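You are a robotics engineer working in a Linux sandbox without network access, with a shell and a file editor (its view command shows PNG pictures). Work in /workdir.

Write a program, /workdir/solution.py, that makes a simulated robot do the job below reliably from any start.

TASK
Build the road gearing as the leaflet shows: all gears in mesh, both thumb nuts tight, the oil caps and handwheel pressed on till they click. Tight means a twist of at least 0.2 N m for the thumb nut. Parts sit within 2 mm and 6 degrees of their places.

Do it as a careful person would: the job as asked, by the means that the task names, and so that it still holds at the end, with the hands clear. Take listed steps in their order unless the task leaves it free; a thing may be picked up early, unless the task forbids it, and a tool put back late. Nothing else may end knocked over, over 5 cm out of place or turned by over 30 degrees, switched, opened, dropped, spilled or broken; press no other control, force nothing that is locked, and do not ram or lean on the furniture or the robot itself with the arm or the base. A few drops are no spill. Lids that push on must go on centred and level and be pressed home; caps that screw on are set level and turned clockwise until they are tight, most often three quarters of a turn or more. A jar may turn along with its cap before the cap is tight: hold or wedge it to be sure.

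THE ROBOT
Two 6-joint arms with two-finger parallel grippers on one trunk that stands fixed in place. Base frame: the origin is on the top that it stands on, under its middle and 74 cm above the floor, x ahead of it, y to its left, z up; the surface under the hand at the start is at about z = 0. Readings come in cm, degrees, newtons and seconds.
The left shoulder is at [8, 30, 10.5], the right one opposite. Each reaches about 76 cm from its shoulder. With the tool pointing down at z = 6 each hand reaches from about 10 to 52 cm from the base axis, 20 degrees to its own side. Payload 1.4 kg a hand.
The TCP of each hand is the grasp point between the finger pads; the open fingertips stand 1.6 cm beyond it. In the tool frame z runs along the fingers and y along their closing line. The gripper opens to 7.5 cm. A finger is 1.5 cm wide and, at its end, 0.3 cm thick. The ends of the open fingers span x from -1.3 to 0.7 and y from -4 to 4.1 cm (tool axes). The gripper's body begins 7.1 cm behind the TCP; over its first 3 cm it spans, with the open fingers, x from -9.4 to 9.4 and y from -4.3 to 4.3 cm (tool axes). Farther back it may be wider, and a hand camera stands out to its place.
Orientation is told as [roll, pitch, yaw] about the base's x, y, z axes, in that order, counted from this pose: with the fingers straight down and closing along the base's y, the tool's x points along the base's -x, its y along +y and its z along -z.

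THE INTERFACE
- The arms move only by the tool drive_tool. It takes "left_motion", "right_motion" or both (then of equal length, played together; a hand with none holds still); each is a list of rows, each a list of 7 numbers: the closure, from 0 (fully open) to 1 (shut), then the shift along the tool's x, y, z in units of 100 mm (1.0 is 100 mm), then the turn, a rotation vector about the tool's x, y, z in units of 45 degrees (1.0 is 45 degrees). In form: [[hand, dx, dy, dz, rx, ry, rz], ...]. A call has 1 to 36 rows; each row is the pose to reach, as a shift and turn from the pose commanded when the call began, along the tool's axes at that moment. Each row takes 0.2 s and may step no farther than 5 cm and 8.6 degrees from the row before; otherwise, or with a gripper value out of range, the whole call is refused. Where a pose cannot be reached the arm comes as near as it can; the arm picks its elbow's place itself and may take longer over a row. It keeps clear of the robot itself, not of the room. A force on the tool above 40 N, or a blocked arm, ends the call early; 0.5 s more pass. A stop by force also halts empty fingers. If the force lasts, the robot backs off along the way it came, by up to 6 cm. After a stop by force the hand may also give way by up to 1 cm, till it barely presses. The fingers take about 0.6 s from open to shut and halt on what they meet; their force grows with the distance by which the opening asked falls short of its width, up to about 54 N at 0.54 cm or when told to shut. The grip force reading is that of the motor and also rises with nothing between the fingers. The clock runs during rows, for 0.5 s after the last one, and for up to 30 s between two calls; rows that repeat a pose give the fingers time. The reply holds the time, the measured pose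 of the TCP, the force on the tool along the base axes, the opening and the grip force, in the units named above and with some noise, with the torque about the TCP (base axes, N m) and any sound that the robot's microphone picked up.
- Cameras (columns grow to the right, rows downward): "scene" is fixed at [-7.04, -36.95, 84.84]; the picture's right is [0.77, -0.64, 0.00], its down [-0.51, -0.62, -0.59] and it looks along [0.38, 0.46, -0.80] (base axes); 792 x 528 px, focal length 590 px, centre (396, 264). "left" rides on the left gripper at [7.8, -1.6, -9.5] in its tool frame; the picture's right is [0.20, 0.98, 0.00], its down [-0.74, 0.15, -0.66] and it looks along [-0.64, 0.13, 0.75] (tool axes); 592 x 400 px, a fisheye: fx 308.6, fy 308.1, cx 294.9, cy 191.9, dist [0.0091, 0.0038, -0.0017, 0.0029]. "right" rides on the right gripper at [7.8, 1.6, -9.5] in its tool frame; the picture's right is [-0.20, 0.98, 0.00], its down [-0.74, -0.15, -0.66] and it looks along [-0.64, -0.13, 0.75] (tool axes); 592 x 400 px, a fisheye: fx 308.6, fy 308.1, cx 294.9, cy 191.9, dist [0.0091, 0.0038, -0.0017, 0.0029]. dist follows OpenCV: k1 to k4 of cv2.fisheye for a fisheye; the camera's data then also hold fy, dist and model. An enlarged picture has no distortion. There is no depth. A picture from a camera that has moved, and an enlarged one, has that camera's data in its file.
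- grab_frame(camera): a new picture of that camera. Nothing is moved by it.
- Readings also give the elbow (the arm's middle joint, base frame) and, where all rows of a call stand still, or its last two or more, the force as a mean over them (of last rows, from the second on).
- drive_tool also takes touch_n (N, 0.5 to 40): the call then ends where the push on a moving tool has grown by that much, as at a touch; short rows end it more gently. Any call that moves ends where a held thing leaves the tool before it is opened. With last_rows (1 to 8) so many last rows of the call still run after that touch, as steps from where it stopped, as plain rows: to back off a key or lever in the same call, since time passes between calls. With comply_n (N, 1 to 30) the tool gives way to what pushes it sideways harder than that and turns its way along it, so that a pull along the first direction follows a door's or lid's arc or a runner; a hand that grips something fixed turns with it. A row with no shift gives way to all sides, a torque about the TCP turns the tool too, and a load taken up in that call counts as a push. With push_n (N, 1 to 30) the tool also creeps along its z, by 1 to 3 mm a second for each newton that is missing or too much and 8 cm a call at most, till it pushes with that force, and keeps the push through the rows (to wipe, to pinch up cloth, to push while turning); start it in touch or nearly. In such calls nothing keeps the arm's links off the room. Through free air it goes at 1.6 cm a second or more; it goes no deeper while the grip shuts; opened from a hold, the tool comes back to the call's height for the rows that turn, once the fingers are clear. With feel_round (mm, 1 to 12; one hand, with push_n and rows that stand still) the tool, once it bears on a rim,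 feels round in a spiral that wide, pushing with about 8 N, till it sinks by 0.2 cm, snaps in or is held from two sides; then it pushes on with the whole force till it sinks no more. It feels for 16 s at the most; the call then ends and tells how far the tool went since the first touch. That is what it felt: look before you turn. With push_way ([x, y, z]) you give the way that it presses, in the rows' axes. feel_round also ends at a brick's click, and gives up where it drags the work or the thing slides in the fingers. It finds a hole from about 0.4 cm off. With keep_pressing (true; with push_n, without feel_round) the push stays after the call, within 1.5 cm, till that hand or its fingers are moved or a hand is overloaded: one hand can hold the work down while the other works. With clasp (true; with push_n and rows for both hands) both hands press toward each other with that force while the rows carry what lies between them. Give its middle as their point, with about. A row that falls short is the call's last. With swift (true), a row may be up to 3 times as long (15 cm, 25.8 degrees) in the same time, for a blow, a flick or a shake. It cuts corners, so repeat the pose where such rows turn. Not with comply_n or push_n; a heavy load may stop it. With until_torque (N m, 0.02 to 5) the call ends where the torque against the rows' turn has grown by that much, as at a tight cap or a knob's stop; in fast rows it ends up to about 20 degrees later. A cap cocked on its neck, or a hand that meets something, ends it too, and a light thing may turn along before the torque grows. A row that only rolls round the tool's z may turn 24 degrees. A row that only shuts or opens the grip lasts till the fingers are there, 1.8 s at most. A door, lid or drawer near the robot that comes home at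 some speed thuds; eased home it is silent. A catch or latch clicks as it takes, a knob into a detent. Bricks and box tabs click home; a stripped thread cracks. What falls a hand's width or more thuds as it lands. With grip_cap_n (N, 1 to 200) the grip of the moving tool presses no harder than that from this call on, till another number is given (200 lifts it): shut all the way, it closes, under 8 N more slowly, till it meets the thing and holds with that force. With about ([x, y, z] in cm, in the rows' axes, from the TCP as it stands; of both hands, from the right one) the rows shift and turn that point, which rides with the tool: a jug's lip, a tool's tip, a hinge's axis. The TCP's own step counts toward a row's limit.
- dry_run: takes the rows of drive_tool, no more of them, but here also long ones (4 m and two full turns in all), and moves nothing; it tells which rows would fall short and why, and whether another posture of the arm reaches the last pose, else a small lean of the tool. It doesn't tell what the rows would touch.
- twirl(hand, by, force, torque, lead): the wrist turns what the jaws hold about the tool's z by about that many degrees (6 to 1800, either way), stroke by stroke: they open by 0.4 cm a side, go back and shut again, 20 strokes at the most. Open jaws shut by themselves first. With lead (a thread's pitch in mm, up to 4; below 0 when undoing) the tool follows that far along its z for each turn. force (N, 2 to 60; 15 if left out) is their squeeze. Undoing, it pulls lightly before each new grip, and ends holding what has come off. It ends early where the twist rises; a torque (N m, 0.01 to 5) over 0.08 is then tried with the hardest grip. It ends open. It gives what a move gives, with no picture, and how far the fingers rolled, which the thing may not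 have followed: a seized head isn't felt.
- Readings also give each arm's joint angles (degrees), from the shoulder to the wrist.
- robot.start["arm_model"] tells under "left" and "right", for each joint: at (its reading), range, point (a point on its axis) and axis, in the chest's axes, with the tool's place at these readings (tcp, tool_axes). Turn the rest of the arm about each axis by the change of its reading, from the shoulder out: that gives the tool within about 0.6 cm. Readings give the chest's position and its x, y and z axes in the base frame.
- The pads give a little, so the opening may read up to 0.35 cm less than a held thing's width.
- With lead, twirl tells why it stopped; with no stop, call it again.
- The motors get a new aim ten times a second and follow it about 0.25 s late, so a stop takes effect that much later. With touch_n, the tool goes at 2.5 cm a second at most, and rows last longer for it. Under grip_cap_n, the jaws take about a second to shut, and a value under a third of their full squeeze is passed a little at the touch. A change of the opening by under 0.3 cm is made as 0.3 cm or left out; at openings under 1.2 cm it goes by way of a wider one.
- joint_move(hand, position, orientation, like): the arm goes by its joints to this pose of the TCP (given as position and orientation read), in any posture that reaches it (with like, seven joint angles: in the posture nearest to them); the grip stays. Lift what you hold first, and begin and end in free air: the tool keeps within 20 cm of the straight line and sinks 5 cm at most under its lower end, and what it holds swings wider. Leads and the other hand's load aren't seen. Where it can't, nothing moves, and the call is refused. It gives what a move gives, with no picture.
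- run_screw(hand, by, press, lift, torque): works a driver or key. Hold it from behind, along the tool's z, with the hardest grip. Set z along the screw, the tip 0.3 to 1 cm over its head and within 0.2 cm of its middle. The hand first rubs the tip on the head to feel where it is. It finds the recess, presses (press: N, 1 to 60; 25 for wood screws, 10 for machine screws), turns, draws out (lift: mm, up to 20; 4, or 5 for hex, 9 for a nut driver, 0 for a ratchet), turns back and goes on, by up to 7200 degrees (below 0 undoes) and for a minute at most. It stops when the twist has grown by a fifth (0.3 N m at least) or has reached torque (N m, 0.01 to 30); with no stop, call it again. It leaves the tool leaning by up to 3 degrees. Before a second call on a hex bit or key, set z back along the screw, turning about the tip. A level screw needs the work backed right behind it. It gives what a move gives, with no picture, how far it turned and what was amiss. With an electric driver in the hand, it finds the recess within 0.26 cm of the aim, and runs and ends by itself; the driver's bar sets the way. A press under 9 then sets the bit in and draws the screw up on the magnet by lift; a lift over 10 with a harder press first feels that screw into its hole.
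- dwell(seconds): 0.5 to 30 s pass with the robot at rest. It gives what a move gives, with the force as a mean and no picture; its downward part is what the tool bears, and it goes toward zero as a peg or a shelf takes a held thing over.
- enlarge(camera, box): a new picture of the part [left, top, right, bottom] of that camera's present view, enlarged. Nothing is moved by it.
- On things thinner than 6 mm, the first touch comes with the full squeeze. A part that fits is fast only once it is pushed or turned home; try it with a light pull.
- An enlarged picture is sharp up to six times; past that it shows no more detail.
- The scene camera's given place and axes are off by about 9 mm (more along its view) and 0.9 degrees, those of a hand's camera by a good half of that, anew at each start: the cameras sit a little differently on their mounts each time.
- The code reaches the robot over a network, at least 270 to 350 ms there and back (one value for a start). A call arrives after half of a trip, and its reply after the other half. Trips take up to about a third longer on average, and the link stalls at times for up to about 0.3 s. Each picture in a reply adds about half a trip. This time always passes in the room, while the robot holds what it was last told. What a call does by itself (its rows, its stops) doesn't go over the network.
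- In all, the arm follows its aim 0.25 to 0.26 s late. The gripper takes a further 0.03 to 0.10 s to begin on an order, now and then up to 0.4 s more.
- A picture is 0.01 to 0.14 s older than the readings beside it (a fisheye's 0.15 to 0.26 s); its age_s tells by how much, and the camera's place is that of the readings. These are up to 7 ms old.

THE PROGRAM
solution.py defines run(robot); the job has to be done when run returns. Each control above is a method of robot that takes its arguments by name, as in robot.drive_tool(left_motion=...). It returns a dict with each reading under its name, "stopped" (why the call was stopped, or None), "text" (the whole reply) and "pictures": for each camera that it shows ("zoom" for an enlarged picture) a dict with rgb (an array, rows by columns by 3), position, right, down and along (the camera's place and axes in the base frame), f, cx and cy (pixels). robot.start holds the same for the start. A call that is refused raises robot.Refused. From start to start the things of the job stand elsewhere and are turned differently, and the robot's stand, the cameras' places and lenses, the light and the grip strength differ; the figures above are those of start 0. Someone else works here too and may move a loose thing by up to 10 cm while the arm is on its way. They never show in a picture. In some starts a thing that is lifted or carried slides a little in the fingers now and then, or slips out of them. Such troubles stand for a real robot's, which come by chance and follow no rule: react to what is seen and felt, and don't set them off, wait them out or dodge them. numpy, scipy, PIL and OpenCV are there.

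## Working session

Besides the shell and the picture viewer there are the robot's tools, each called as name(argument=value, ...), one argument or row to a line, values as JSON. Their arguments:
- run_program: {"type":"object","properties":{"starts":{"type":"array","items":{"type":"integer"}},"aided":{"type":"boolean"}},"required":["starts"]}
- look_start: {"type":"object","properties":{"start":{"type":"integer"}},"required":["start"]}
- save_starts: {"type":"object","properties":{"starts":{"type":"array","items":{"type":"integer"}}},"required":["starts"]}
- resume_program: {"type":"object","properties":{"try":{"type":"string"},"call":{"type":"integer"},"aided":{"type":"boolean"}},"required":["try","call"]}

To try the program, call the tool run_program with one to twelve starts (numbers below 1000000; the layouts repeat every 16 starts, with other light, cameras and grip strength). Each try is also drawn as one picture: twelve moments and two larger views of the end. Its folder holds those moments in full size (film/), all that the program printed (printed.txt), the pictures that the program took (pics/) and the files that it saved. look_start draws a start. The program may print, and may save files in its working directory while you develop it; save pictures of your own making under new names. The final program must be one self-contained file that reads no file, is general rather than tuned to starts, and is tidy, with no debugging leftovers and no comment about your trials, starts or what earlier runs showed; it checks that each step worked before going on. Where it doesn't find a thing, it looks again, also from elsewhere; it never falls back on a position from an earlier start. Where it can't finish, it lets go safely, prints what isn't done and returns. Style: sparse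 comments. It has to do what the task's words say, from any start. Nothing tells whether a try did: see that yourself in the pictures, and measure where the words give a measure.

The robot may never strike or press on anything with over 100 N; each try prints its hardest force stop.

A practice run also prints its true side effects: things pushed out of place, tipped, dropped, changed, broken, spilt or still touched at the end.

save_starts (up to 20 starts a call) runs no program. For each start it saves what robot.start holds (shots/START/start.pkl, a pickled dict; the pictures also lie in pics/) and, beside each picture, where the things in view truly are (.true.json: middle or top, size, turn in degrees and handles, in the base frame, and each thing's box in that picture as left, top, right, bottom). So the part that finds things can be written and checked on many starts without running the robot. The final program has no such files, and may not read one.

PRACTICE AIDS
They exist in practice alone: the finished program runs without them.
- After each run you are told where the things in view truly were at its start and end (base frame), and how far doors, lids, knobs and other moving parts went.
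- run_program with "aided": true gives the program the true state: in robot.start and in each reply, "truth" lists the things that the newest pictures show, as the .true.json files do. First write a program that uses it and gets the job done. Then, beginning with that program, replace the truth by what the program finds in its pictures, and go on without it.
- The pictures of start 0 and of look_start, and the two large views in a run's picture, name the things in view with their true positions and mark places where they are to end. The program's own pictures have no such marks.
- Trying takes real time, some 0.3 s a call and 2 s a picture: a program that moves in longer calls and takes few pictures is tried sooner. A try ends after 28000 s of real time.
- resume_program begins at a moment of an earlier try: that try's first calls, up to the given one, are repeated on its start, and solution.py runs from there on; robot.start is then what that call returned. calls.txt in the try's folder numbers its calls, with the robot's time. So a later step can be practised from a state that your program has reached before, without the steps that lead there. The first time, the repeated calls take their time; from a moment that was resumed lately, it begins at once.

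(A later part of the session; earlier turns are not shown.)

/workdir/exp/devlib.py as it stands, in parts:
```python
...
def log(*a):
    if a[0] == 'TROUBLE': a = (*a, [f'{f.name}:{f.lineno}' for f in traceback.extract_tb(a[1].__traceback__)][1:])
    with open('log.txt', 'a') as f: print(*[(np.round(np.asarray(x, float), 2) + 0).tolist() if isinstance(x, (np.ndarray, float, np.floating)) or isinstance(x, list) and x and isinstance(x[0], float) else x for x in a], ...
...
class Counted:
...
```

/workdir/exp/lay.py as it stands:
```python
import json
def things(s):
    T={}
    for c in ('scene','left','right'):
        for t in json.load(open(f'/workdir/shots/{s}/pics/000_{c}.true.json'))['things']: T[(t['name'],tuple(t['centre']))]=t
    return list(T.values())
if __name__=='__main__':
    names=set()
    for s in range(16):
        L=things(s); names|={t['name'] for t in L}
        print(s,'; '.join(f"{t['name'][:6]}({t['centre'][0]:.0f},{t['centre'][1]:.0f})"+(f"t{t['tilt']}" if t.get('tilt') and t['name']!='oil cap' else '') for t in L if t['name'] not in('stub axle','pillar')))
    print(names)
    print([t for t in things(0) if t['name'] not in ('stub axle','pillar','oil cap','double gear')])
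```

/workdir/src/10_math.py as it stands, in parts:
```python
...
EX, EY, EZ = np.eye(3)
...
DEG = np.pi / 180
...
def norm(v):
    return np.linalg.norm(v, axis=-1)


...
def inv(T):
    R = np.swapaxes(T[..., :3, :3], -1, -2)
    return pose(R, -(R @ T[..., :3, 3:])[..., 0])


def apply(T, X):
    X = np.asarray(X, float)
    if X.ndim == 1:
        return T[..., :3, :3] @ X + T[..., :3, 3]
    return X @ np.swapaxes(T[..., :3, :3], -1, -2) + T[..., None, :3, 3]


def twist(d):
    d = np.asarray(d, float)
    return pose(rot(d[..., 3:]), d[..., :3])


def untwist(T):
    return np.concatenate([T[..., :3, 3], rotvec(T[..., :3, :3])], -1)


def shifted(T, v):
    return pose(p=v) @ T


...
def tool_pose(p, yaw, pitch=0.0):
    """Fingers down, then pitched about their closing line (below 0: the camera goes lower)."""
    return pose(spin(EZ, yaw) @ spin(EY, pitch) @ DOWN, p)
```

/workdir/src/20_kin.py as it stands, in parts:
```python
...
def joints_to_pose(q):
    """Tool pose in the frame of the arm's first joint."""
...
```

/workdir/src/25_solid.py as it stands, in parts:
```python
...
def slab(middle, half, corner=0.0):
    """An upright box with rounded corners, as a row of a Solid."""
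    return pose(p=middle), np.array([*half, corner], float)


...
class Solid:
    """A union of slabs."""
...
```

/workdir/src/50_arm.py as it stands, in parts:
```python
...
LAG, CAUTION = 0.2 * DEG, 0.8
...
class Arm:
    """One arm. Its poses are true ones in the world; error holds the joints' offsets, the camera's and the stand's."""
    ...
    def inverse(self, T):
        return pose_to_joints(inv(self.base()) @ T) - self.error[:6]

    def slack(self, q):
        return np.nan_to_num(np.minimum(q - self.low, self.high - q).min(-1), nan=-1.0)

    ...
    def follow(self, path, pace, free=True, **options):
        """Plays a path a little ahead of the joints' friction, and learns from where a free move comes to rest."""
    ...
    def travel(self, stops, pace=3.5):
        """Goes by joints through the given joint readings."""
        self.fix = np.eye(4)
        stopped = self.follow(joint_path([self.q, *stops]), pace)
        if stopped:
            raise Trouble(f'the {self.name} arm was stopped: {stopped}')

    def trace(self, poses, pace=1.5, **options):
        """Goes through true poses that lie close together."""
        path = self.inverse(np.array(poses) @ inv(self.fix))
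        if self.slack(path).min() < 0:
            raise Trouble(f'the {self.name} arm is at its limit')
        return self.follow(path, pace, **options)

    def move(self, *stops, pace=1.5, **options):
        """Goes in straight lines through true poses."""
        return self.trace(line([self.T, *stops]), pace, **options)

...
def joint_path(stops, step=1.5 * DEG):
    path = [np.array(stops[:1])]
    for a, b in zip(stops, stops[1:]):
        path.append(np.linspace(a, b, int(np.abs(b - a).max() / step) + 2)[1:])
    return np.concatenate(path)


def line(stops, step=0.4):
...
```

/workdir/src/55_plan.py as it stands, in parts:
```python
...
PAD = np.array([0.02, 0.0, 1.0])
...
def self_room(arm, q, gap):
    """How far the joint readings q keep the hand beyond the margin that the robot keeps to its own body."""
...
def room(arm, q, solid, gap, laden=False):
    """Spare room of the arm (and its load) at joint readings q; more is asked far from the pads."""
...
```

```bash
cd /workdir && cat src/70_job.py
```

```text
# ---------------------------------------------------------------- the job

THREAD_START, THREAD_LEAD, TIGHT = 9.3, 0.125, 0.3
FINGERTIP = np.array([0.03, 0.0, TIP])


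def leaflet_seats():
    """The seats in the leaflet's order."""
    return ([Seat(PINION, BUSH_Y[0], 2.06, 3.6)] + [Seat(AXLE, y, 2.0, 3.6) for y in BUSH_Y[1:]]
            + [Seat(SHORT, BUSH_Y[2], 3.6, 8.5), Seat(TALL, BUSH_Y[3], 3.6, 8.5)]
            + [Seat(kind, y, z, 8.5) for kind, y, z in zip((DOUBLE, DOUBLE, FINAL), BUSH_Y[1:], (3.6, 4.6, 5.6))]
            + [Seat(PILLAR, y, 2.6, STUD_TOP) for y in STUD_Y] + [Seat(BRIDGE, 0.0, 7.8, 10.15)]
            + [Seat(NUT, y, THREAD_START, STUD_TOP) for y in STUD_Y]
            + [Seat(WHEEL, BUSH_Y[0], 9.3, 10.2)] + [Seat(CAP, y, 8.73, 9.28) for y in BUSH_Y[1:]])


def about_seat(seat, G, turn, z):
    """Tool poses for the grasp G on a seat's part, turned and at the height z."""
    return pose(spin(EZ, turn), np.multiply.outer(z, EZ) + seat.y * EY) @ G


class Job(Hands):
    """Builds the gearing seat by seat."""

    def __init__(self, robot):
        super().__init__(robot)
        self.seats, self.tooth = leaflet_seats(), 0.0

    def loose(self, kind):
        return [p for p in self.parts if p.kind is kind and not p.seat]

    def complete(self, seat):
        troubles = 0
        for _ in range(30):
            try:
                if seat.part is None:
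                    self.advance(seat)
                elif seat.kind is NUT:
                    self.screw(seat)
                elif seat.kind in (WHEEL, CAP):
                    self.press(seat)
                else:
                    seat.done = True
            except (Trouble, ValueError, self.robot.Refused) as why:
                log('TROUBLE', why, '' if isinstance(why, Trouble) else traceback.format_exc())
                troubles += 1
                self.recover(seat)
                if troubles == 8:
                    raise Trouble(str(why)) from why
            if seat.done:
                for arm in self.arms:
                    arm.shunned.clear()
                return
        raise Trouble(f'the {seat.kind.name} could not be brought to its place')

    def advance(self, seat):
        """Makes one move toward filling a seat."""
        kind, parts = seat.kind, self.loose(seat.kind)
        unsure = [p for p in parts if lies(kind, p.T) and not p.sure]
        if not parts and kind not in self.missing():
            for double in self.loose(RIVAL[kind]):
                if not self.loose(kind):
                    double.sure = False
                    self.inspect(double)
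        elif not parts:
            self.search(kind, self.last_seen.get(kind))
            if kind in self.missing():
                raise Trouble(f'the {kind.name} is not to be found')
        elif unsure:
            self.inspect(unsure[0])
        else:
            plan = self.plan(parts, seat)
            if plan is None:
                self.forget(parts[0])
                raise Trouble(f'there is no way to take the {kind.name}')
            log('MOUNT' if plan.seat else 'RELAY', plan.part.kind.name, seat.y, plan.arm.name, 'cost', plan.cost, 'from', plan.part.centre, 'to', plan.goal[:3, 3], 'slant', np.arccos(-np.array([plan.pick[2, 2], plan.place[2, 2]]).clip(-1, 1)) / DEG, 't', self.robot.t)
            if not self.fetch(plan):
                return
            if plan.seat:
                self.insert(plan)
            else:
                self.set_down(plan.arm, plan.goal, plan.place)

    def insert(self, plan):
        """Puts the load into its seat."""
        arm, part, seat, like = plan.arm, plan.part, plan.seat, plan.place
        kind, up = seat.kind, seat.entry - seat.z
        points = [[0, y, 0] for y in STUD_Y] if kind is BRIDGE else [[0, 0, 0]]
        mate = (12 * (-np.pi / 2 - self.tooth) - np.pi) / 28 + np.pi / 2 if kind in (DOUBLE, FINAL) else None
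        if kind is NUT:
            G = inv(seat.T) @ like
            start, end = self.stroke(arm, seat, G, (0.0, up + 1.5))
            like = about_seat(seat, G, start, seat.z)
        self.go(arm, arm.inverse(shifted(like, (up + 1.5) * EZ)))
        arm.clicked = False
        for attempt in range(4):
            self.sight(arm)
            self.study_hold(arm)
            T = self.aimed(arm, seat.T, like, mate)
            if not room(arm, arm.inverse(T)[None], self.solid(), arm.gap)[0] > -0.35:
                raise Trouble(f'the {kind.name} has shifted too far in the fingers')
            if kind is BRIDGE or attempt:
                arm.settle(shifted(T, (up + 0.7) * EZ), apply(arm.hold, points), 0.1, 2)
                self.sight(arm)
            arm.settle(shifted(T, (up + 0.45) * EZ), apply(arm.hold, points))
            log('  at', apply(arm.T @ arm.hold, points) - apply(seat.T, points))
            if self.start_thread(arm, seat, T, start - end, attempt) if kind is NUT else self.engage(arm, T, up, attempt):
                break
            arm.move(shifted(T, (up + 1.0) * EZ), pace=1.0, free=False)
        else:
            raise Trouble(f'the {kind.name} does not go on')
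        self.let_go(arm, seat.T @ pose(spin(EZ, heading((arm.T @ arm.hold)[:3, 0]))), up + 1.5)
        self.confirm(arm, seat, part)
        seat.done = arm.clicked and kind in (WHEEL, CAP)

    def engage(self, arm, T, up, attempt):
        """Lowers the load into its seat, wiggling it where it catches. True if it got there."""
        within = min(0.55 * up, 0.42)
        left = self.lower(arm, T, within)
        for radius in (0.25 + 0.05 * attempt, 0.35 + 0.05 * attempt):
            if left > within:
                self.wiggle(arm, shifted(T, (left - 0.35) * EZ), radius)
                left = self.lower(arm, T, within)
        return left <= within

    def confirm(self, arm, seat, part):
        """Looks whether a part sits in its seat. One that doesn't counts as loose again."""
        kind, seat.part, part.seat = seat.kind, None, None
        for again in (False, True):
            if again:
                arm = self.stand_over(part.centre, 24 if kind is BRIDGE else 16, shun=(arm.T @ arm.mount())[:3, 3])
            self.open_wide(arm)
            self.sight(arm)
            view = self.close_view(arm, kind, part.T, 1.5)
            blocked = self.blocker(view, part)
            fit = locate(view, kind, part.T, [0.2, 0.2, 1.0 if again else 0.6, 0, 0, 0], [0.08, 0.08, 0.5, 0.04, 0.04, 0.003], blocked)
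            off, tilt = fit.T[:3, 3] - seat.T[:3, 3], angle_between(fit.T[:3, 2], EZ)
            note('placed', view, kind, fit)
            log('  placed', off, 'tilt', tilt / DEG, fit.score)
            if fit.score > 0.3 and norm(off[:2]) < 0.35 and (-0.9 if kind is NUT else -0.4) < off[2] < 0.35 and tilt * max(kind.extent, 4) < 0.45:
                break
        else:
            part.T, part.sure = fit.T, False
            if fit.score <= 0.3:
                self.forget(part)
            raise Trouble(f'the {kind.name} is not in its place')
        seat.part, part.seat = part, seat
        part.T = seat.T if kind is BRIDGE else seat.T @ pose(spin(EZ, heading(fit.T[:3, 0])), (kind is NUT) * off[2] * EZ)
        if kind in (PINION, DOUBLE):
            self.tooth = heading(fit.T[:3, 0]) + (tooth_phase(view, fit.T, kind, kind.wheels[1], blocked)[0] if kind is DOUBLE else 0)
        return arm, fit.T

    def stroke(self, arm, seat, G, lifts):
        """The turns between which an arm can go farthest round a nut with the grasp G, clockwise."""
        turns = around(72)
        poses = about_seat(seat, G, turns, np.full(72, seat.z - 0.7 * (seat.part is not None)))
        free = reach_costs(arm, poses, self.solid(seat.part), np.full(72, 3.7), lifts) < np.inf
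        steady = np.abs(np.diff(arm.inverse(poses), axis=0, append=arm.inverse(poses[:1]))).max(1) < 20 * DEG
        runs = [np.cumprod(np.roll(free & np.roll(free, -1) & steady, -k)).sum() for k in range(72)]
        if not max(runs):
            raise Trouble(f'the {arm.name} hand cannot turn the {seat.kind.name}')
        return turns[np.argmax(runs)] + min(max(runs), 48) * turns[1], turns[np.argmax(runs)]

    def start_thread(self, arm, seat, T, by, attempt):
        """Sets the nut on its stud and turns it. True if the thread then holds against a light pull."""
        G = inv(seat.T) @ T
        self.lower(arm, T, 0.0, (5,))
        if attempt:
            self.wiggle(arm, shifted(arm.T, -0.3 * EZ), 0.15 + 0.05 * attempt)
        z = (arm.T @ arm.hold)[2, 3]
        arm.trace(about_seat(seat, G, np.linspace(0, -by, 100), np.full(100, min(z, seat.z + 0.1) - 0.3)), pace=2, free=False, rest=2)
        before = arm.T
        arm.move(shifted(before, 0.8 * EZ), pace=0.4, free=False, rest=2)
        risen = (arm.T - before)[2, 3]
        log('  thread', z, (before @ arm.hold)[:3, 3] - seat.T[:3, 3], 'risen', risen, arm.get('contact_force'))
        if risen < 0.3:
            arm.move(before, pace=0.4, free=False)
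        else:
            arm.trace(about_seat(seat, G, np.linspace(-by, 0, 100), np.full(100, seat.entry + 0.8)), pace=2)
        return risen < 0.3

    def screw(self, seat):
        """Runs a nut down its stud stroke by stroke, and tightens it."""
        part, grasps, options = seat.part, grasps_of(NUT), []
        for arm, k in itertools.product(self.arms, np.flatnonzero((np.abs(grasps.pitch) <= 24) & (grasps.cost == 0))):
            with contextlib.suppress(Trouble):
                start, end = self.stroke(arm, seat, grasps.G[k], (0.0, 0.7, 3.5))
                options.append((start - end - abs(grasps.pitch[k]) * 2 * DEG, arm, grasps.G[k], start, end))
        if not options:
            raise Trouble('no hand can turn the thumb nut')
        _, arm, G, start, end = max(options, key=lambda o: o[0])
        log('SCREW', arm.name, (start - end) / DEG, 'slant', np.arccos(min(-G[2, 2], 1)) / DEG, 't', self.robot.t)
        arm.opening = 3.7
        self.go(arm, arm.inverse(about_seat(seat, G, (start + end) / 2, part.T[2, 3] + 2.8)))
        self.sight(arm)

        def swing(a, b, z, pace=2, **options):
            stopped = arm.trace(about_seat(seat, G, np.linspace(a, b, 100), np.full(100, z)), pace, **options)
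            return stopped, b + wrap(heading((arm.T @ inv(G))[:3, 0]) - b + 2.5) - 2.5 + 0 * a
        z, turn = part.T[2, 3], (start + end) / 2
        arm.move(about_seat(seat, G, turn, z), pace=1.0, touch_n=8)
        for _ in range(int(12 * 2 * np.pi / (start - end))):
            swing(turn, start, z)
            arm.grip(0, 30)
            if abs(arm.gap - NUT.width(1)) > 0.4:
                break
            stopped = arm.trace(about_seat(seat, G, np.linspace(start, end, 100), np.full(100, z - 0.15)), 2, free=False, until_torque=0.15, rest=2)
            turn = (start + end) / 2 + wrap(heading((arm.T @ inv(G))[:3, 0]) - (start + end) / 2)
            z = max(z - THREAD_LEAD * (start - turn) / (2 * np.pi), 8.6)
            log('  stroke', (start - turn) / DEG, z, (arm.T @ inv(G))[:3, 3] - [0, seat.y, 0], 'F', arm.get('contact_force'), 'M', arm.get('moment'))
            arm.grip(3.7)
            if stopped and self.tighten(arm, seat, G, turn, (start + end) / 2 + 15 * DEG, z):
                seat.done = True
                break
            turn = (start + end) / 2 + wrap(heading((arm.T @ inv(G))[:3, 0]) - (start + end) / 2)
        arm.grip(3.7)
        arm.move(shifted(arm.T, 3 * EZ), pace=1.0, free=False)
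        part.T, tight, seat.done = pose(p=[0, seat.y, z]), seat.done, False
        self.confirm(arm, seat, part)
        seat.done = tight and part.T[2, 3] < 8.85

    def tighten(self, arm, seat, G, turn, start, z):
        """Twists a nut with the hardest grip. True if it takes the torque of a tight one."""
        def swing(a, b, pace, **options):
            arm.trace(about_seat(seat, G, np.linspace(a, b, 60), np.full(60, z)), pace, **options)
        swing(turn, start, 2)
        arm.grip(0, 200)
        peak = 0.0
        for turn in start - 4 * DEG * np.arange(1, 9):
            swing(turn + 4 * DEG, turn, 0.3, free=False, rest=3)
            peak = max(peak, arm.get('moment')[2])
            log('  tighten', arm.get('moment'), arm.get('finger_force'))
            if peak > TIGHT + 0.07:
                break
        swing(turn, turn + 2 * DEG, 0.3, free=False)
        arm.grip(3.7)
        return peak > TIGHT

    def press(self, seat):
        """Pushes a part home with the fingertips, harder and harder till it clicks."""
        part, options = seat.part, []
        A = grid(around(24), np.arange(-12, 13, 6) * DEG, np.array([-8, 0, 8]) * DEG)
        R = spin(EZ, A[:, 0]) @ spin(EY, A[:, 1]) @ spin(EX, A[:, 2]) @ DOWN
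        poses = pose(R, apply(seat.T, seat.kind.height * EZ) - R @ FINGERTIP)
        for arm in self.arms:
            cost = reach_costs(arm, poses, self.solid(part), np.full(len(R), 0.5), (0.0, 2.5))
            for k in np.flatnonzero(cost < np.inf):
                q = arm.inverse(poses[k])
                strain = arm.strain(q, FINGERTIP, -30 * EZ)
                if arm.slack(q + strain) > 3 * DEG:
                    options.append((cost[k] + (norm(strain) + norm(A[k, 1:]) ** 2 / (8 * DEG)) / (8 * DEG), arm, poses[k]))
        if not options:
            raise Trouble(f'no hand can press on the {seat.kind.name}')
        cost, arm, T = min(options, key=lambda o: o[0])
        log('PRESS', seat.kind.name, arm.name, cost, 't', self.robot.t)
        arm.opening = 3.0
        self.go(arm, arm.inverse(shifted(T, 2.5 * EZ)))
        self.sight(arm)
        arm.grip(0.5, 60)
        arm.settle(shifted(T, 0.5 * EZ), FINGERTIP)
        arm.move(shifted(T, -0.2 * EZ), pace=0.3, free=False, rest=2)
        q, arm.clicked = arm.read_joints(arm.command), False
        for force in range(4, 37, 4):
            stopped = arm.lean(q, FINGERTIP, [force - 3, force - 2, force - 1, force, force, force])
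            off = apply(arm.T, FINGERTIP) - apply(T, FINGERTIP)
            log('  lean', force, off, arm.get('contact_force'), arm.clicked)
            if stopped or arm.clicked or norm(off[:2]) > 0.5:
                break
        if not stopped:
            arm.lean(q, FINGERTIP, np.linspace(force, 0, 8))
        arm.move(shifted(T, 2.5 * EZ), free=False)
        seat.presses += force == 36
        self.confirm(arm, seat, part)
        seat.done = arm.clicked or seat.presses == 2

    def recover(self, seat):
        """Gets the hands free and clear after a step that went wrong."""
        for arm in self.arms:
            with contextlib.suppress(Trouble, ValueError, self.robot.Refused):
                part, arm.load = arm.load, None
                if part:
                    arm.grip(0)
                    part.T = arm.T @ arm.hold
                if part and arm.gap > arm.held_gap - 0.5:
                    arm.load = part
                elif arm.opening == 0:
                    arm.grip(arm.gap + 1.2)
                self.rise(arm)
                if arm.load:
                    self.put_away(arm)
                elif part and part.kind is seat.kind and norm(part.T[:2, 3] - seat.T[:2, 3]) < 1:
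                    part.T = seat.T
                    self.confirm(arm, seat, part)
                elif part:
                    self.forget(part)

    def build(self):
        try:
            if self.cells is None:
                self.survey()
            for seat in self.seats:
                if not seat.done:
                    self.complete(seat)
        except (Trouble, ValueError, self.robot.Refused) as why:
            log('FAILED', traceback.format_exc())
            print(f'Stopped, as {why}. Not done:', ', '.join(seat.kind.name for seat in self.seats if not seat.done))
        for arm in self.arms:
            with contextlib.suppress(Trouble, ValueError, self.robot.Refused):
                self.park(arm)


def run(robot):
    Job(robot).build()
```

```bash
cd /workdir && cp -r src bak/src_b && cat mk py lg && cat > exp/f1.py <<'EOF'
def run(robot):
    robot = Counted(robot); rng = np.random.default_rng(int(abs(robot.start['left_position'][0]) * 1000) % 997); R = []
    try:
        arms = [Arm(robot, 'left'), Arm(robot, 'right')]
        for arm in arms:
            s = np.sign(arm.root[1, 3]); home = arm.q
            stance = np.array([s * 48, -12, 78, 62, 0, 0]) * DEG
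            arm.travel([arm.inverse(tool_pose(arm.T[:3, 3] + [-8, 0, 3], 0, -5 * DEG)), stance])
        for arm in arms:
            s = np.sign(arm.root[1, 3]); stance = np.array([s * 48, -12, 78, 62, 0, 0]) * DEG
            arm.opening = 2.0
            for pitch in (0, 50, -12):
                for _ in range(3000):
                    T = tool_pose([rng.uniform(24, 34), s * rng.uniform(2, 22), 14.0], rng.uniform(-np.pi, np.pi), pitch * DEG)
                    Q = arm.inverse(shifted(T, np.array([[0, 0, -1], [0, 0, 0], [0, 0, 2.5]])))
                    if arm.slack(Q).min() > 6 * DEG and self_room(arm, Q, 2.0).min() > 3 and room(arm, Q, Solid([slab([0, 0, 0], [200, 200, 10])]), 2.0).min() > 0: break
                else: continue
                arm.travel([stance + (Q[2] - stance) * [1, 0, 0, 0, 0.5, 0.5], Q[2]])
                for method in ('settle', 'plain', 'anti', 'settle', 'plain', 'anti'):
                    arm.move(shifted(T, [*rng.uniform(-1, 1, 2), 1.6]))
                    errs = []
                    def err(T=T): return apply(arm.T, PAD) - apply(T, PAD)
                    q = arm.inverse(T); way = q - arm.inverse(shifted(T, 0.6 * EZ))
                    back = q - (way if method == 'plain' else np.sign(way) * np.maximum(np.abs(way), 0.6 * DEG))
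                    for k in range(4):
                        if method == 'settle': arm.move(T)
                        else:
                            arm.follow(joint_path([arm.q, back], 0.3 * DEG), 1.0, free=False)
                            arm.follow(joint_path([back, q], 0.3 * DEG), 0.5, free=False)
                            felt = arm.root @ joints_to_pose(arm.q + LAG * np.clip((q - back) / np.abs(q - back).max() * 12, -1, 1))
                            arm.command = arm.command @ twist(0.8 * untwist(inv(arm.command) @ felt))
                        errs.append((err(), arm.q - q))
                        if method == 'settle' and k == 2: break
                    B = shifted(T, -0.45 * EZ)
                    if method == 'settle': arm.move(B, pace=0.5, touch_n=12, free=False, rest=2)
                    else: arm.trace(line([T, B]), pace=0.5, touch_n=12, free=False, rest=2)
                    log(arm.name, pitch, method, [float(norm(e[0][:2])) for e in errs], 'end', err(B), 'dq', (arm.q - arm.inverse(B)) / DEG)
                    R.append(dict(arm=arm.name, pitch=pitch, method=method, errs=errs, end=(err(B), arm.q - arm.inverse(B)), way=way, back=q - back))
                arm.travel([Q[2], stance + (Q[2] - stance) * [1, 0, 0, 0, 0.5, 0.5]])
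            arm.travel([stance])
    except Exception: log(traceback.format_exc())
    pickle.dump(R, open('f1.pkl', 'wb'))
EOF
./mk exp/f1.py && cat exp/t1.py
```

```text
#!/bin/bash
cd /workdir; cat src/[0-9]*.py exp/devlib.py "$@" > solution.py; python3 -m py_compile solution.py
#!/bin/bash
cd /workdir; PYTHONPATH=$PYTHONPATH:/workdir:/workdir/exp OMP_NUM_THREADS=1 OPENBLAS_NUM_THREADS=1 python3 "$@"
#!/bin/bash
# ./lg RUN FROM [N]  : log from a checkpoint on
awk "/CHECKPOINT $2 /{p=1} p||\"$2\"==\"-\"" /workdir/runs/$1/log.txt | sed -e 's/stopped in row \([0-9]*\) ([a-z]* hand): the force on the tool changed.*as far along as th/touch \1/' -e 's/stopped in row \([0-9]*\) ([a-z]* hand): the torque grew.*measured one/torque \1/' | grep -v "guess" | awk '/^   #/{printf "%s", $1" "; next} {print}' | cut -c1-${4:-200} | head -${3:-100}
# mock run of the whole job with vision stubbed out by the truth
import sys,os; from mock import make
from lay import things as _things
D=f'/tmp/mk{os.getpid()}'; os.makedirs(D,exist_ok=True); os.chdir(D)
G=globals(); exec(compile(open('/workdir/solution.py').read(),'/workdir/solution.py','exec'),G)
LIMIT[0]=1e9
def locate(view,kind,T,*a,**k): return Fit(T,None,1,100,.6)
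def tooth_phase(*a): return 0,1
Lookout.sight=lambda *a:None
def note(*a): pass
def checkpoint(*a): pass
def truth(s):
    L=_things(s); y0=max(t['centre'][1] for t in L if t['name']=='pillar')+21.95 if sum(t['name']=='pillar' for t in L)==2 else {5:4.4}.get(s,-.6 if s in(4,6,9,11,14,15) else 9.4)
    y0={5:4.4}.get(s,-.6 if s in(4,6,9,11,14,15) else 9.4); out=[]
    extra=pickle.load(open(f'/workdir/runs/016_start{s}/scene.pkl','rb'))['views'][0]['reply']['truth'] if os.path.exists(f'/workdir/runs/016_start{s}') else []
    for t in L+extra:
        k=KINDS_BY_NAME[t['name']]; c=np.add(t['centre'],[-25.5,-y0-.05,0])
        if k in(AXLE,PILLAR) or any(p.kind is k and norm(c-p.centre)<1.2 for p in out): continue
        if k is BRIDGE: T=pose(spin(EZ,(t['yaw']+90)*DEG),[c[0],c[1],t['foot_top_z'][0]])
        elif t['tilt']>20: T=pose(spin(EZ,t['yaw']*DEG)@spin(EY,t['tilt']*DEG),c)@pose(p=-k.middle)
        else: T=pose(p=[c[0],c[1],t['foot_top_z'][0]])
        out.append(Part(k,T))
    return out,y0
def survey(self):
    self.parts,y0=truth(S)
    for a in self.arms: a.station=pose(p=[-25.5,-y0,0])
    B=pose(p=[7.5,-25.4,0]); self.rest=pose(p=[11,.45,0])
    self.furniture=BED+BLOCK.solid.at(B)+REST.at(self.rest)+LEAFLET.at(pose(p=[24.5,.6,0]))
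    self.parts+=[Part(k,pose(p=p)) for k,f in((AXLE,BLOCK.axles),(PILLAR,BLOCK.pillars)) for p in apply(B,f)]
    if WHEEL in self.missing(): self.parts.append(Part(WHEEL,pose(p=[17,-28.9,2])))
    rng=np.random.default_rng(S)
    for _ in range(200):
        for k in self.missing():
            T=pose(p=[rng.uniform(-15,22),rng.uniform(-38,30),0])@postures(k)[k is CAP][rng.integers(len(postures(k)[k is CAP]))]
            if (self.furniture+self.things()+stand_solid(self.arms[0])+stand_solid(self.arms[1])).distance(apply(T,k.skin)).min()>1.5: self.parts.append(Part(k,T)); log('INVENTED',k.name)
    m=np.arange(-256,257)*.25; self.cells=np.stack([*np.meshgrid(m,m),np.zeros((513,513))],-1)
    self.bare=self.in_range(self.cells)&((self.furniture+self.things()).distance(self.cells+.1*EZ)>.5)
    self.set_fence(); self.mind_each_other()
    for a in self.arms: a.travel([a.inverse(tool_pose(a.T[:3,3]+[-8,0,3],0,-5*DEG)),self.stance(a)])
Lookout.survey=survey
def search(self,kind,near): raise SystemExit('search '+kind.name)
Lookout.search=search
_grip=Arm.grip
def grip(self,opening,squeeze=None):
    R=self.robot.r; R.width[self.name]=0
    if opening==0: R.width[self.name]=WIDTH[0]-.1
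    R.r[self.name+'_moment']=[0,0,.4*(squeeze==200)]
    return _grip(self,opening,squeeze)
Arm.grip=grip; WIDTH=[0]
_f=Hands.fetch
def fetch(self,plan): WIDTH[0]=plan.width; return _f(self,plan)
Hands.fetch=fetch
_st=Job.start_thread
def start_thread(self,*a): _st(self,*a); return True
Job.start_thread=start_thread
_tr=Arm.trace; N=[0]
def atrace(self,*a,**k):
    r=_tr(self,*a,**k)
    if 'until_torque' in k:
        N[0]+=1
        if N[0]%11==0: return 'torque'
    return r
Arm.trace=atrace
_sc=Job.screw
def screw(self,seat): WIDTH[0]=2.72; N[0]=0; _sc(self,seat)
Job.screw=screw
_lean=Arm.lean
def lean(self,q,p,f): self.clicked=True; return _lean(self,q,p,np.multiply(f,.1))
Arm.lean=lean
_plan=Hands.plan
def plan(self,parts,seat):
    r=_plan(self,parts,seat)
    if r is None:
        Pk(open(f'/tmp/noplan_{S}.pkl','wb')).dump(self)
        for p in parts:
            g=grasps_of(p.kind); so=self.solid(p)
            log('WHY',p.kind.name,p.centre,'axis',p.T[:3,2],'takes',[(w.arm.name,sorted(set(g.pitch[w.cost<np.inf].tolist()))) for w in self.takes(p,so)],'puts',[(a.name,sorted(set(g.pitch[way_to_hold(a,p.kind,seat.T,so,seat.entry-seat.z+1.5,.8).cost<np.inf].tolist()))) for a in self.arms])
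    return r
Hands.plan=plan
_fr=find_route
def find_route(arm,goal,solid,margin=1.3):
    r=_fr(arm,goal,solid,margin)
    if r is None:
        E=np.array([arm.q,goal]); log('WHY route',arm.name,E/DEG,arm.forward(goal)[:3,3],'room',room(arm,E,solid,max(arm.gap,arm.opening),True),'own',self_room(arm,E),'slack',arm.slack(E)/DEG)
        Pk(open(f'/tmp/noroute_{S}.pkl','wb')).dump((arm,goal,solid,margin))
    return r
for S in map(int,sys.argv[1:]):
    open('log.txt','w').close(); t=time.time()
    try: run(make(G,S))
    except SystemExit as e: log('EXIT',e)
    os.system(f'cp log.txt /tmp/mock_{S}.txt'); print('== start',S,round(time.time()-t),flush=True)
    os.system("grep -E -A14 'TROUBLE.*Traceback|^Traceback|WATCHDOG' log.txt | grep -v '^  ' | head -5; grep -E 'RELAY|RESCUE|TROUBLE|EXIT|END|WHY' log.txt | uniq | head -12 | cut -c1-420")
```

run_program(
  starts=[0,1,2,4],
)

```text
start 0: the program ran to its end; ended at 180 s after 108 calls; force stops 0; side effects: none; picture: runs/019_start0/film.png
truly, at the start (base frame, cm): stub axle middle [34.5, -11.8, 3.7], turned -90.0 degrees; stub axle middle [34.5, -16.0, 3.7], turned -90.0 degrees; stub axle middle [34.5, -20.2, 3.7], turned -90.0 degrees; pinion shaft middle [55.7, -19.8, 4.1], turned 64.0 degrees; short spacer middle [32.8, -2.9, 0.5], turned 36.0 degrees; tall spacer middle [40.0, 39.3, 1.0], turned -167.0 degrees; double gear middle [22.1, 37.8, 1.6], turned 169.0 degrees; double gear middle [33.8, 31.3, 1.6], turned -95.0 degrees; final drive gear middle [44.0, 24.8, 1.1], turned -85.0 degrees; bearing bridge middle [36.5, 9.4, 1.9], turned -90.0 degrees; pillar middle [28.5, -12.5, 4.6], turned -90.0 degrees; pillar middle [28.5, -19.5, 4.6], turned -90.0 degrees; thumb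 nut middle [45.6, 12.7, 0.7], turned 88.0 degrees; thumb nut middle [42.0, 2.5, 0.7], turned -104.0 degrees; oil cap middle [16.7, -10.7, 0.9], turned -137.0 degrees; oil cap middle [12.7, -21.2, 0.9], turned 28.0 degrees
truly, at the end (base frame, cm): stub axle middle [34.5, -11.8, 3.7], turned -90.0 degrees; stub axle middle [34.5, -16.0, 3.7], turned -90.0 degrees; stub axle middle [34.5, -20.2, 3.7], turned -90.0 degrees; pinion shaft middle [55.7, -19.8, 4.1], turned 64.0 degrees; short spacer middle [32.8, -2.9, 0.5], turned 36.0 degrees; tall spacer middle [40.0, 39.3, 1.0], turned -167.0 degrees; double gear middle [22.1, 37.8, 1.6], turned 169.0 degrees; double gear middle [33.8, 31.3, 1.6], turned -95.0 degrees; final drive gear middle [44.0, 24.8, 1.1], turned -85.0 degrees; bearing bridge middle [36.5, 9.4, 1.9], turned -90.0 degrees; pillar middle [28.5, -12.5, 4.6], turned -90.0 degrees; pillar middle [28.5, -19.5, 4.6], turned -90.0 degrees; thumb nut middle [45.6, 12.7, 0.7], turned 88.0 degrees; thumb nut middle [42.0, 2.5, 0.7], turned -104.0 degrees; handwheel middle [42.7, -16.3, 2.9], turned -86.0 degrees; flywheel middle [26.5, 63.6, 6.1], turned 90.0 degrees

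start 1: the program ran to its end; ended at 179 s after 108 calls; force stops 0; side effects: none; picture: runs/019_start1/film.png
truly, at the start (base frame, cm): stub axle middle [34.5, -11.8, 3.7], turned -90.0 degrees; stub axle middle [34.5, -16.0, 3.7], turned -90.0 degrees; stub axle middle [34.5, -20.2, 3.7], turned -90.0 degrees; pinion shaft middle [9.2, -17.7, 4.1], turned 61.0 degrees; short spacer middle [10.3, 16.6, 0.5], turned 14.0 degrees; tall spacer middle [34.5, 46.7, 1.0], turned 71.0 degrees; double gear middle [30.4, 31.7, 1.6], turned -109.0 degrees; double gear middle [17.6, 33.1, 1.6], turned 12.0 degrees; final drive gear middle [42.7, 26.0, 1.1], turned -103.0 degrees; bearing bridge middle [39.9, 6.4, 1.5], turned -108.0 degrees; pillar middle [28.5, -12.5, 4.6], turned -90.0 degrees; pillar middle [28.5, -19.5, 4.6], turned -90.0 degrees; thumb nut middle [43.1, 7.0, 0.7], turned -92.0 degrees; thumb nut middle [39.4, -27.6, 0.7], turned 155.0 degrees; oil cap middle [24.7, -29.8, 0.9], turned -40.0 degrees; oil cap middle [30.9, -28.5, 0.9], turned -169.0 degrees
truly, at the end (base frame, cm): stub axle middle [34.5, -11.8, 3.7], turned -90.0 degrees; stub axle middle [34.5, -16.0, 3.7], turned -90.0 degrees; stub axle middle [34.5, -20.2, 3.7], turned -90.0 degrees; pinion shaft middle [9.2, -17.7, 4.1], turned 61.0 degrees; short spacer middle [10.3, 16.6, 0.5], turned 14.0 degrees; tall spacer middle [34.5, 46.7, 1.0], turned 71.0 degrees; double gear middle [30.4, 31.7, 1.6], turned -109.0 degrees; double gear middle [17.6, 33.1, 1.6], turned 12.0 degrees; final drive gear middle [42.7, 26.0, 1.1], turned -103.0 degrees; bearing bridge middle [39.9, 6.4, 1.5], turned -108.0 degrees; pillar middle [28.5, -12.5, 4.6], turned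 -90.0 degrees; pillar middle [28.5, -19.5, 4.6], turned -90.0 degrees; thumb nut middle [43.1, 7.0, 0.7], turned -92.0 degrees; thumb nut middle [39.4, -27.6, 0.7], turned 155.0 degrees; oil cap middle [24.7, -29.8, 0.9], turned -40.0 degrees; oil cap middle [30.9, -28.5, 0.9], turned -169.0 degrees

start 2: the program ran to its end; ended at 184 s after 109 calls; force stops 0; side effects: none; picture: runs/019_start2/film.png
truly, at the start (base frame, cm): stub axle middle [34.5, -11.8, 3.7], turned -90.0 degrees; stub axle middle [34.5, -16.0, 3.7], turned -90.0 degrees; stub axle middle [34.5, -20.2, 3.7], turned -90.0 degrees; pinion shaft middle [24.5, -27.8, 4.1], turned -153.0 degrees; short spacer middle [43.7, 9.4, 0.5], turned -33.0 degrees; tall spacer middle [44.9, 21.2, 1.0], turned 1.0 degrees; double gear middle [20.4, 38.0, 1.6], turned 101.0 degrees; double gear middle [30.7, 48.0, 1.6], turned 86.0 degrees; final drive gear middle [33.0, 32.1, 1.1], turned -102.0 degrees; bearing bridge middle [36.5, 9.4, 1.9], turned -90.0 degrees; pillar middle [28.5, -12.5, 4.6], turned -90.0 degrees; pillar middle [28.5, -19.5, 4.6], turned -90.0 degrees; thumb nut middle [13.1, 7.4, 0.7], turned -59.0 degrees; thumb nut middle [4.4, 8.0, 0.7], turned 102.0 degrees; oil cap middle [34.4, -28.8, 0.9], turned 65.0 degrees; oil cap middle [49.6, -14.2, 0.9], turned 4.0 degrees
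truly, at the end (base frame, cm): stub axle middle [34.5, -11.8, 3.7], turned -90.0 degrees; stub axle middle [34.5, -16.0, 3.7], turned -90.0 degrees; stub axle middle [34.5, -20.2, 3.7], turned -90.0 degrees; pinion shaft middle [24.5, -27.8, 4.1], turned -153.0 degrees; short spacer middle [43.7, 9.4, 0.5], turned -33.0 degrees; tall spacer middle [44.9, 21.2, 1.0], turned 1.0 degrees; double gear middle [20.4, 38.0, 1.6], turned 101.0 degrees; double gear middle [30.7, 48.0, 1.6], turned 86.0 degrees; final drive gear middle [33.0, 32.1, 1.1], turned -102.0 degrees; bearing bridge middle [36.5, 9.4, 1.9], turned -90.0 degrees; pillar middle [28.5, -12.5, 4.6], turned -90.0 degrees; pillar middle [28.5, -19.5, 4.6], turned -90.0 degrees; thumb nut middle [13.1, 7.4, 0.7], turned -59.0 degrees; thumb nut middle [4.4, 8.0, 0.7], turned 102.0 degrees; oil cap middle [34.4, -28.8, 0.9], turned 65.0 degrees; oil cap middle [49.6, -14.2, 0.9], turned 4.0 degrees

start 4: the program ran to its end; ended at 176 s after 108 calls; force stops 0; side effects: none; picture: runs/019_start4/film.png
truly, at the start (base frame, cm): stub axle middle [34.5, -21.8, 3.7], turned -90.0 degrees; stub axle middle [34.5, -26.0, 3.7], turned -90.0 degrees; stub axle middle [34.5, -30.2, 3.7], turned -90.0 degrees; pinion shaft middle [48.5, -37.0, 4.1], turned 177.0 degrees; short spacer middle [42.1, 11.5, 0.5], turned 158.0 degrees; tall spacer middle [23.6, -18.5, 1.0], turned -4.0 degrees; double gear middle [11.8, 16.5, 1.6], turned 51.0 degrees; double gear middle [33.7, 22.7, 1.6], turned 109.0 degrees; final drive gear middle [44.4, 19.5, 1.1], turned -100.0 degrees; bearing bridge middle [36.5, -0.6, 1.9], turned -90.0 degrees; pillar middle [28.5, -22.5, 4.6], turned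 -90.0 degrees; pillar middle [28.5, -29.5, 4.6], turned -90.0 degrees; thumb nut middle [13.2, -1.5, 0.7], turned -68.0 degrees; thumb nut middle [15.1, -22.1, 0.7], turned -16.0 degrees; oil cap middle [34.0, -17.1, 0.9], turned 3.0 degrees; oil cap middle [13.3, -29.6, 0.9], turned -10.0 degrees
truly, at the end (base frame, cm): stub axle middle [34.5, -21.8, 3.7], turned -90.0 degrees; stub axle middle [34.5, -26.0, 3.7], turned -90.0 degrees; stub axle middle [34.5, -30.2, 3.7], turned -90.0 degrees; pinion shaft middle [48.5, -37.0, 4.1], turned 177.0 degrees; short spacer middle [42.1, 11.5, 0.5], turned 158.0 degrees; tall spacer middle [23.6, -18.5, 1.0], turned -4.0 degrees; double gear middle [33.7, 22.7, 1.6], turned 109.0 degrees; final drive gear middle [44.4, 19.5, 1.1], turned -100.0 degrees; bearing bridge middle [36.5, -0.6, 1.9], turned -90.0 degrees; pillar middle [28.5, -22.5, 4.6], turned -90.0 degrees; pillar middle [28.5, -29.5, 4.6], turned -90.0 degrees; thumb nut middle [13.2, -1.5, 0.7], turned -68.0 degrees; thumb nut middle [15.1, -22.1, 0.7], turned -16.0 degrees; oil cap middle [34.0, -17.1, 0.9], turned 3.0 degrees; oil cap middle [13.3, -29.6, 0.9], turned -10.0 degrees; oil cap middle [46.0, -18.6, 0.8], turned 99.0 degrees
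```

```bash
cd /workdir; cat runs/019_start0/log.txt | cut -c1-220; cat runs/019_start1/log.txt | cut -c1-220
```

```text
left -12 settle [0.09, 0.12, 0.06] end [0.07, -0.04, 0.09] dq [0.15, 0.05, -0.26, 0.07, -0.28, -0.17]
left -12 plain [0.08, 0.06, 0.03, 0.04] end [0.02, 0.0, -0.08] dq [0.01, 0.11, 0.06, -0.08, 0.06, 0.14]
left -12 anti [0.07, 0.01, 0.04, 0.02] end [0.0, -0.07, 0.04] dq [-0.04, 0.03, -0.12, 0.02, -0.12, 0.01]
left -12 settle [0.04, 0.08, 0.14] end [0.03, -0.07, -0.06] dq [-0.12, 0.11, 0.02, -0.16, 0.13, 0.18]
left -12 plain [0.01, 0.04, 0.03, 0.06] end [-0.03, 0.01, -0.1] dq [-0.02, -0.08, 0.32, -0.23, 0.0, -0.01]
left -12 anti [0.02, 0.12, 0.02, 0.05] end [0.04, 0.01, 0.02] dq [0.06, 0.05, -0.11, 0.05, 0.0, 0.0]
right -12 settle [0.06, 0.02, 0.06] end [0.0, 0.11, -0.01] dq [0.01, 0.4, -0.36, 0.17, 0.17, -0.24]
right -12 plain [0.13, 0.02, 0.01, 0.03] end [0.04, 0.02, -0.02] dq [-0.03, 0.09, -0.04, -0.04, 0.01, 0.07]
right -12 anti [0.06, 0.02, 0.03, 0.04] end [-0.02, 0.05, -0.03] dq [0.11, 0.04, 0.03, -0.08, -0.01, -0.06]
right -12 settle [0.03, 0.03, 0.08] end [-0.04, 0.01, -0.02] dq [0.13, -0.1, 0.14, -0.09, -0.09, 0.0]
right -12 plain [0.04, 0.01, 0.07, 0.04] end [-0.01, -0.02, 0.06] dq [0.02, 0.04, -0.17, 0.24, -0.03, 0.13]
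right -12 anti [0.02, 0.08, 0.04, 0.03] end [0.03, -0.02, -0.01] dq [-0.08, -0.19, 0.21, -0.23, 0.03, 0.1]
left -12 settle [0.1, 0.08, 0.11] end [-0.02, -0.03, 0.04] dq [-0.01, -0.03, -0.05, 0.06, -0.09, 0.03]
left -12 plain [0.12, 0.03, 0.04, 0.07] end [0.0, -0.05, 0.1] dq [-0.04, -0.06, -0.16, 0.09, -0.07, -0.04]
left -12 anti [0.11, 0.04, 0.1, 0.11] end [0.01, -0.07, 0.22] dq [-0.14, -0.15, -0.32, 0.19, 0.08, -0.04]
left -12 settle [0.14, 0.04, 0.06] end [0.06, -0.04, 0.11] dq [0.0, 0.16, -0.43, 0.26, -0.03, -0.17]
left -12 plain [0.07, 0.06, 0.05, 0.12] end [0.05, -0.08, 0.05] dq [-0.17, 0.04, -0.16, -0.05, 0.15, -0.01]
left -12 anti [0.16, 0.05, 0.04, 0.04] end [-0.04, -0.02, -0.03] dq [-0.08, -0.05, 0.12, -0.07, 0.0, 0.01]
right -12 settle [0.07, 0.1, 0.13] end [-0.05, 0.11, -0.05] dq [0.17, -0.03, 0.15, -0.25, 0.09, 0.11]
right -12 plain [0.08, 0.04, 0.09, 0.02] end [-0.03, -0.03, -0.02] dq [-0.02, 0.09, -0.06, 0.16, 0.05, -0.01]
right -12 anti [0.09, 0.05, 0.07, 0.05] end [0.0, -0.01, -0.06] dq [-0.1, -0.26, 0.43, -0.41, 0.11, -0.11]
right -12 settle [0.05, 0.12, 0.11] end [0.05, 0.01, -0.01] dq [-0.07, -0.22, 0.27, -0.36, 0.0, -0.04]
right -12 plain [0.15, 0.07, 0.03, 0.05] end [-0.02, -0.05, -0.09] dq [-0.01, 0.09, 0.1, 0.03, -0.04, -0.03]
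right -12 anti [0.02, 0.03, 0.03, 0.05] end [-0.03, -0.07, -0.05] dq [-0.02, -0.35, 0.5, -0.35, -0.04, 0.11]
```

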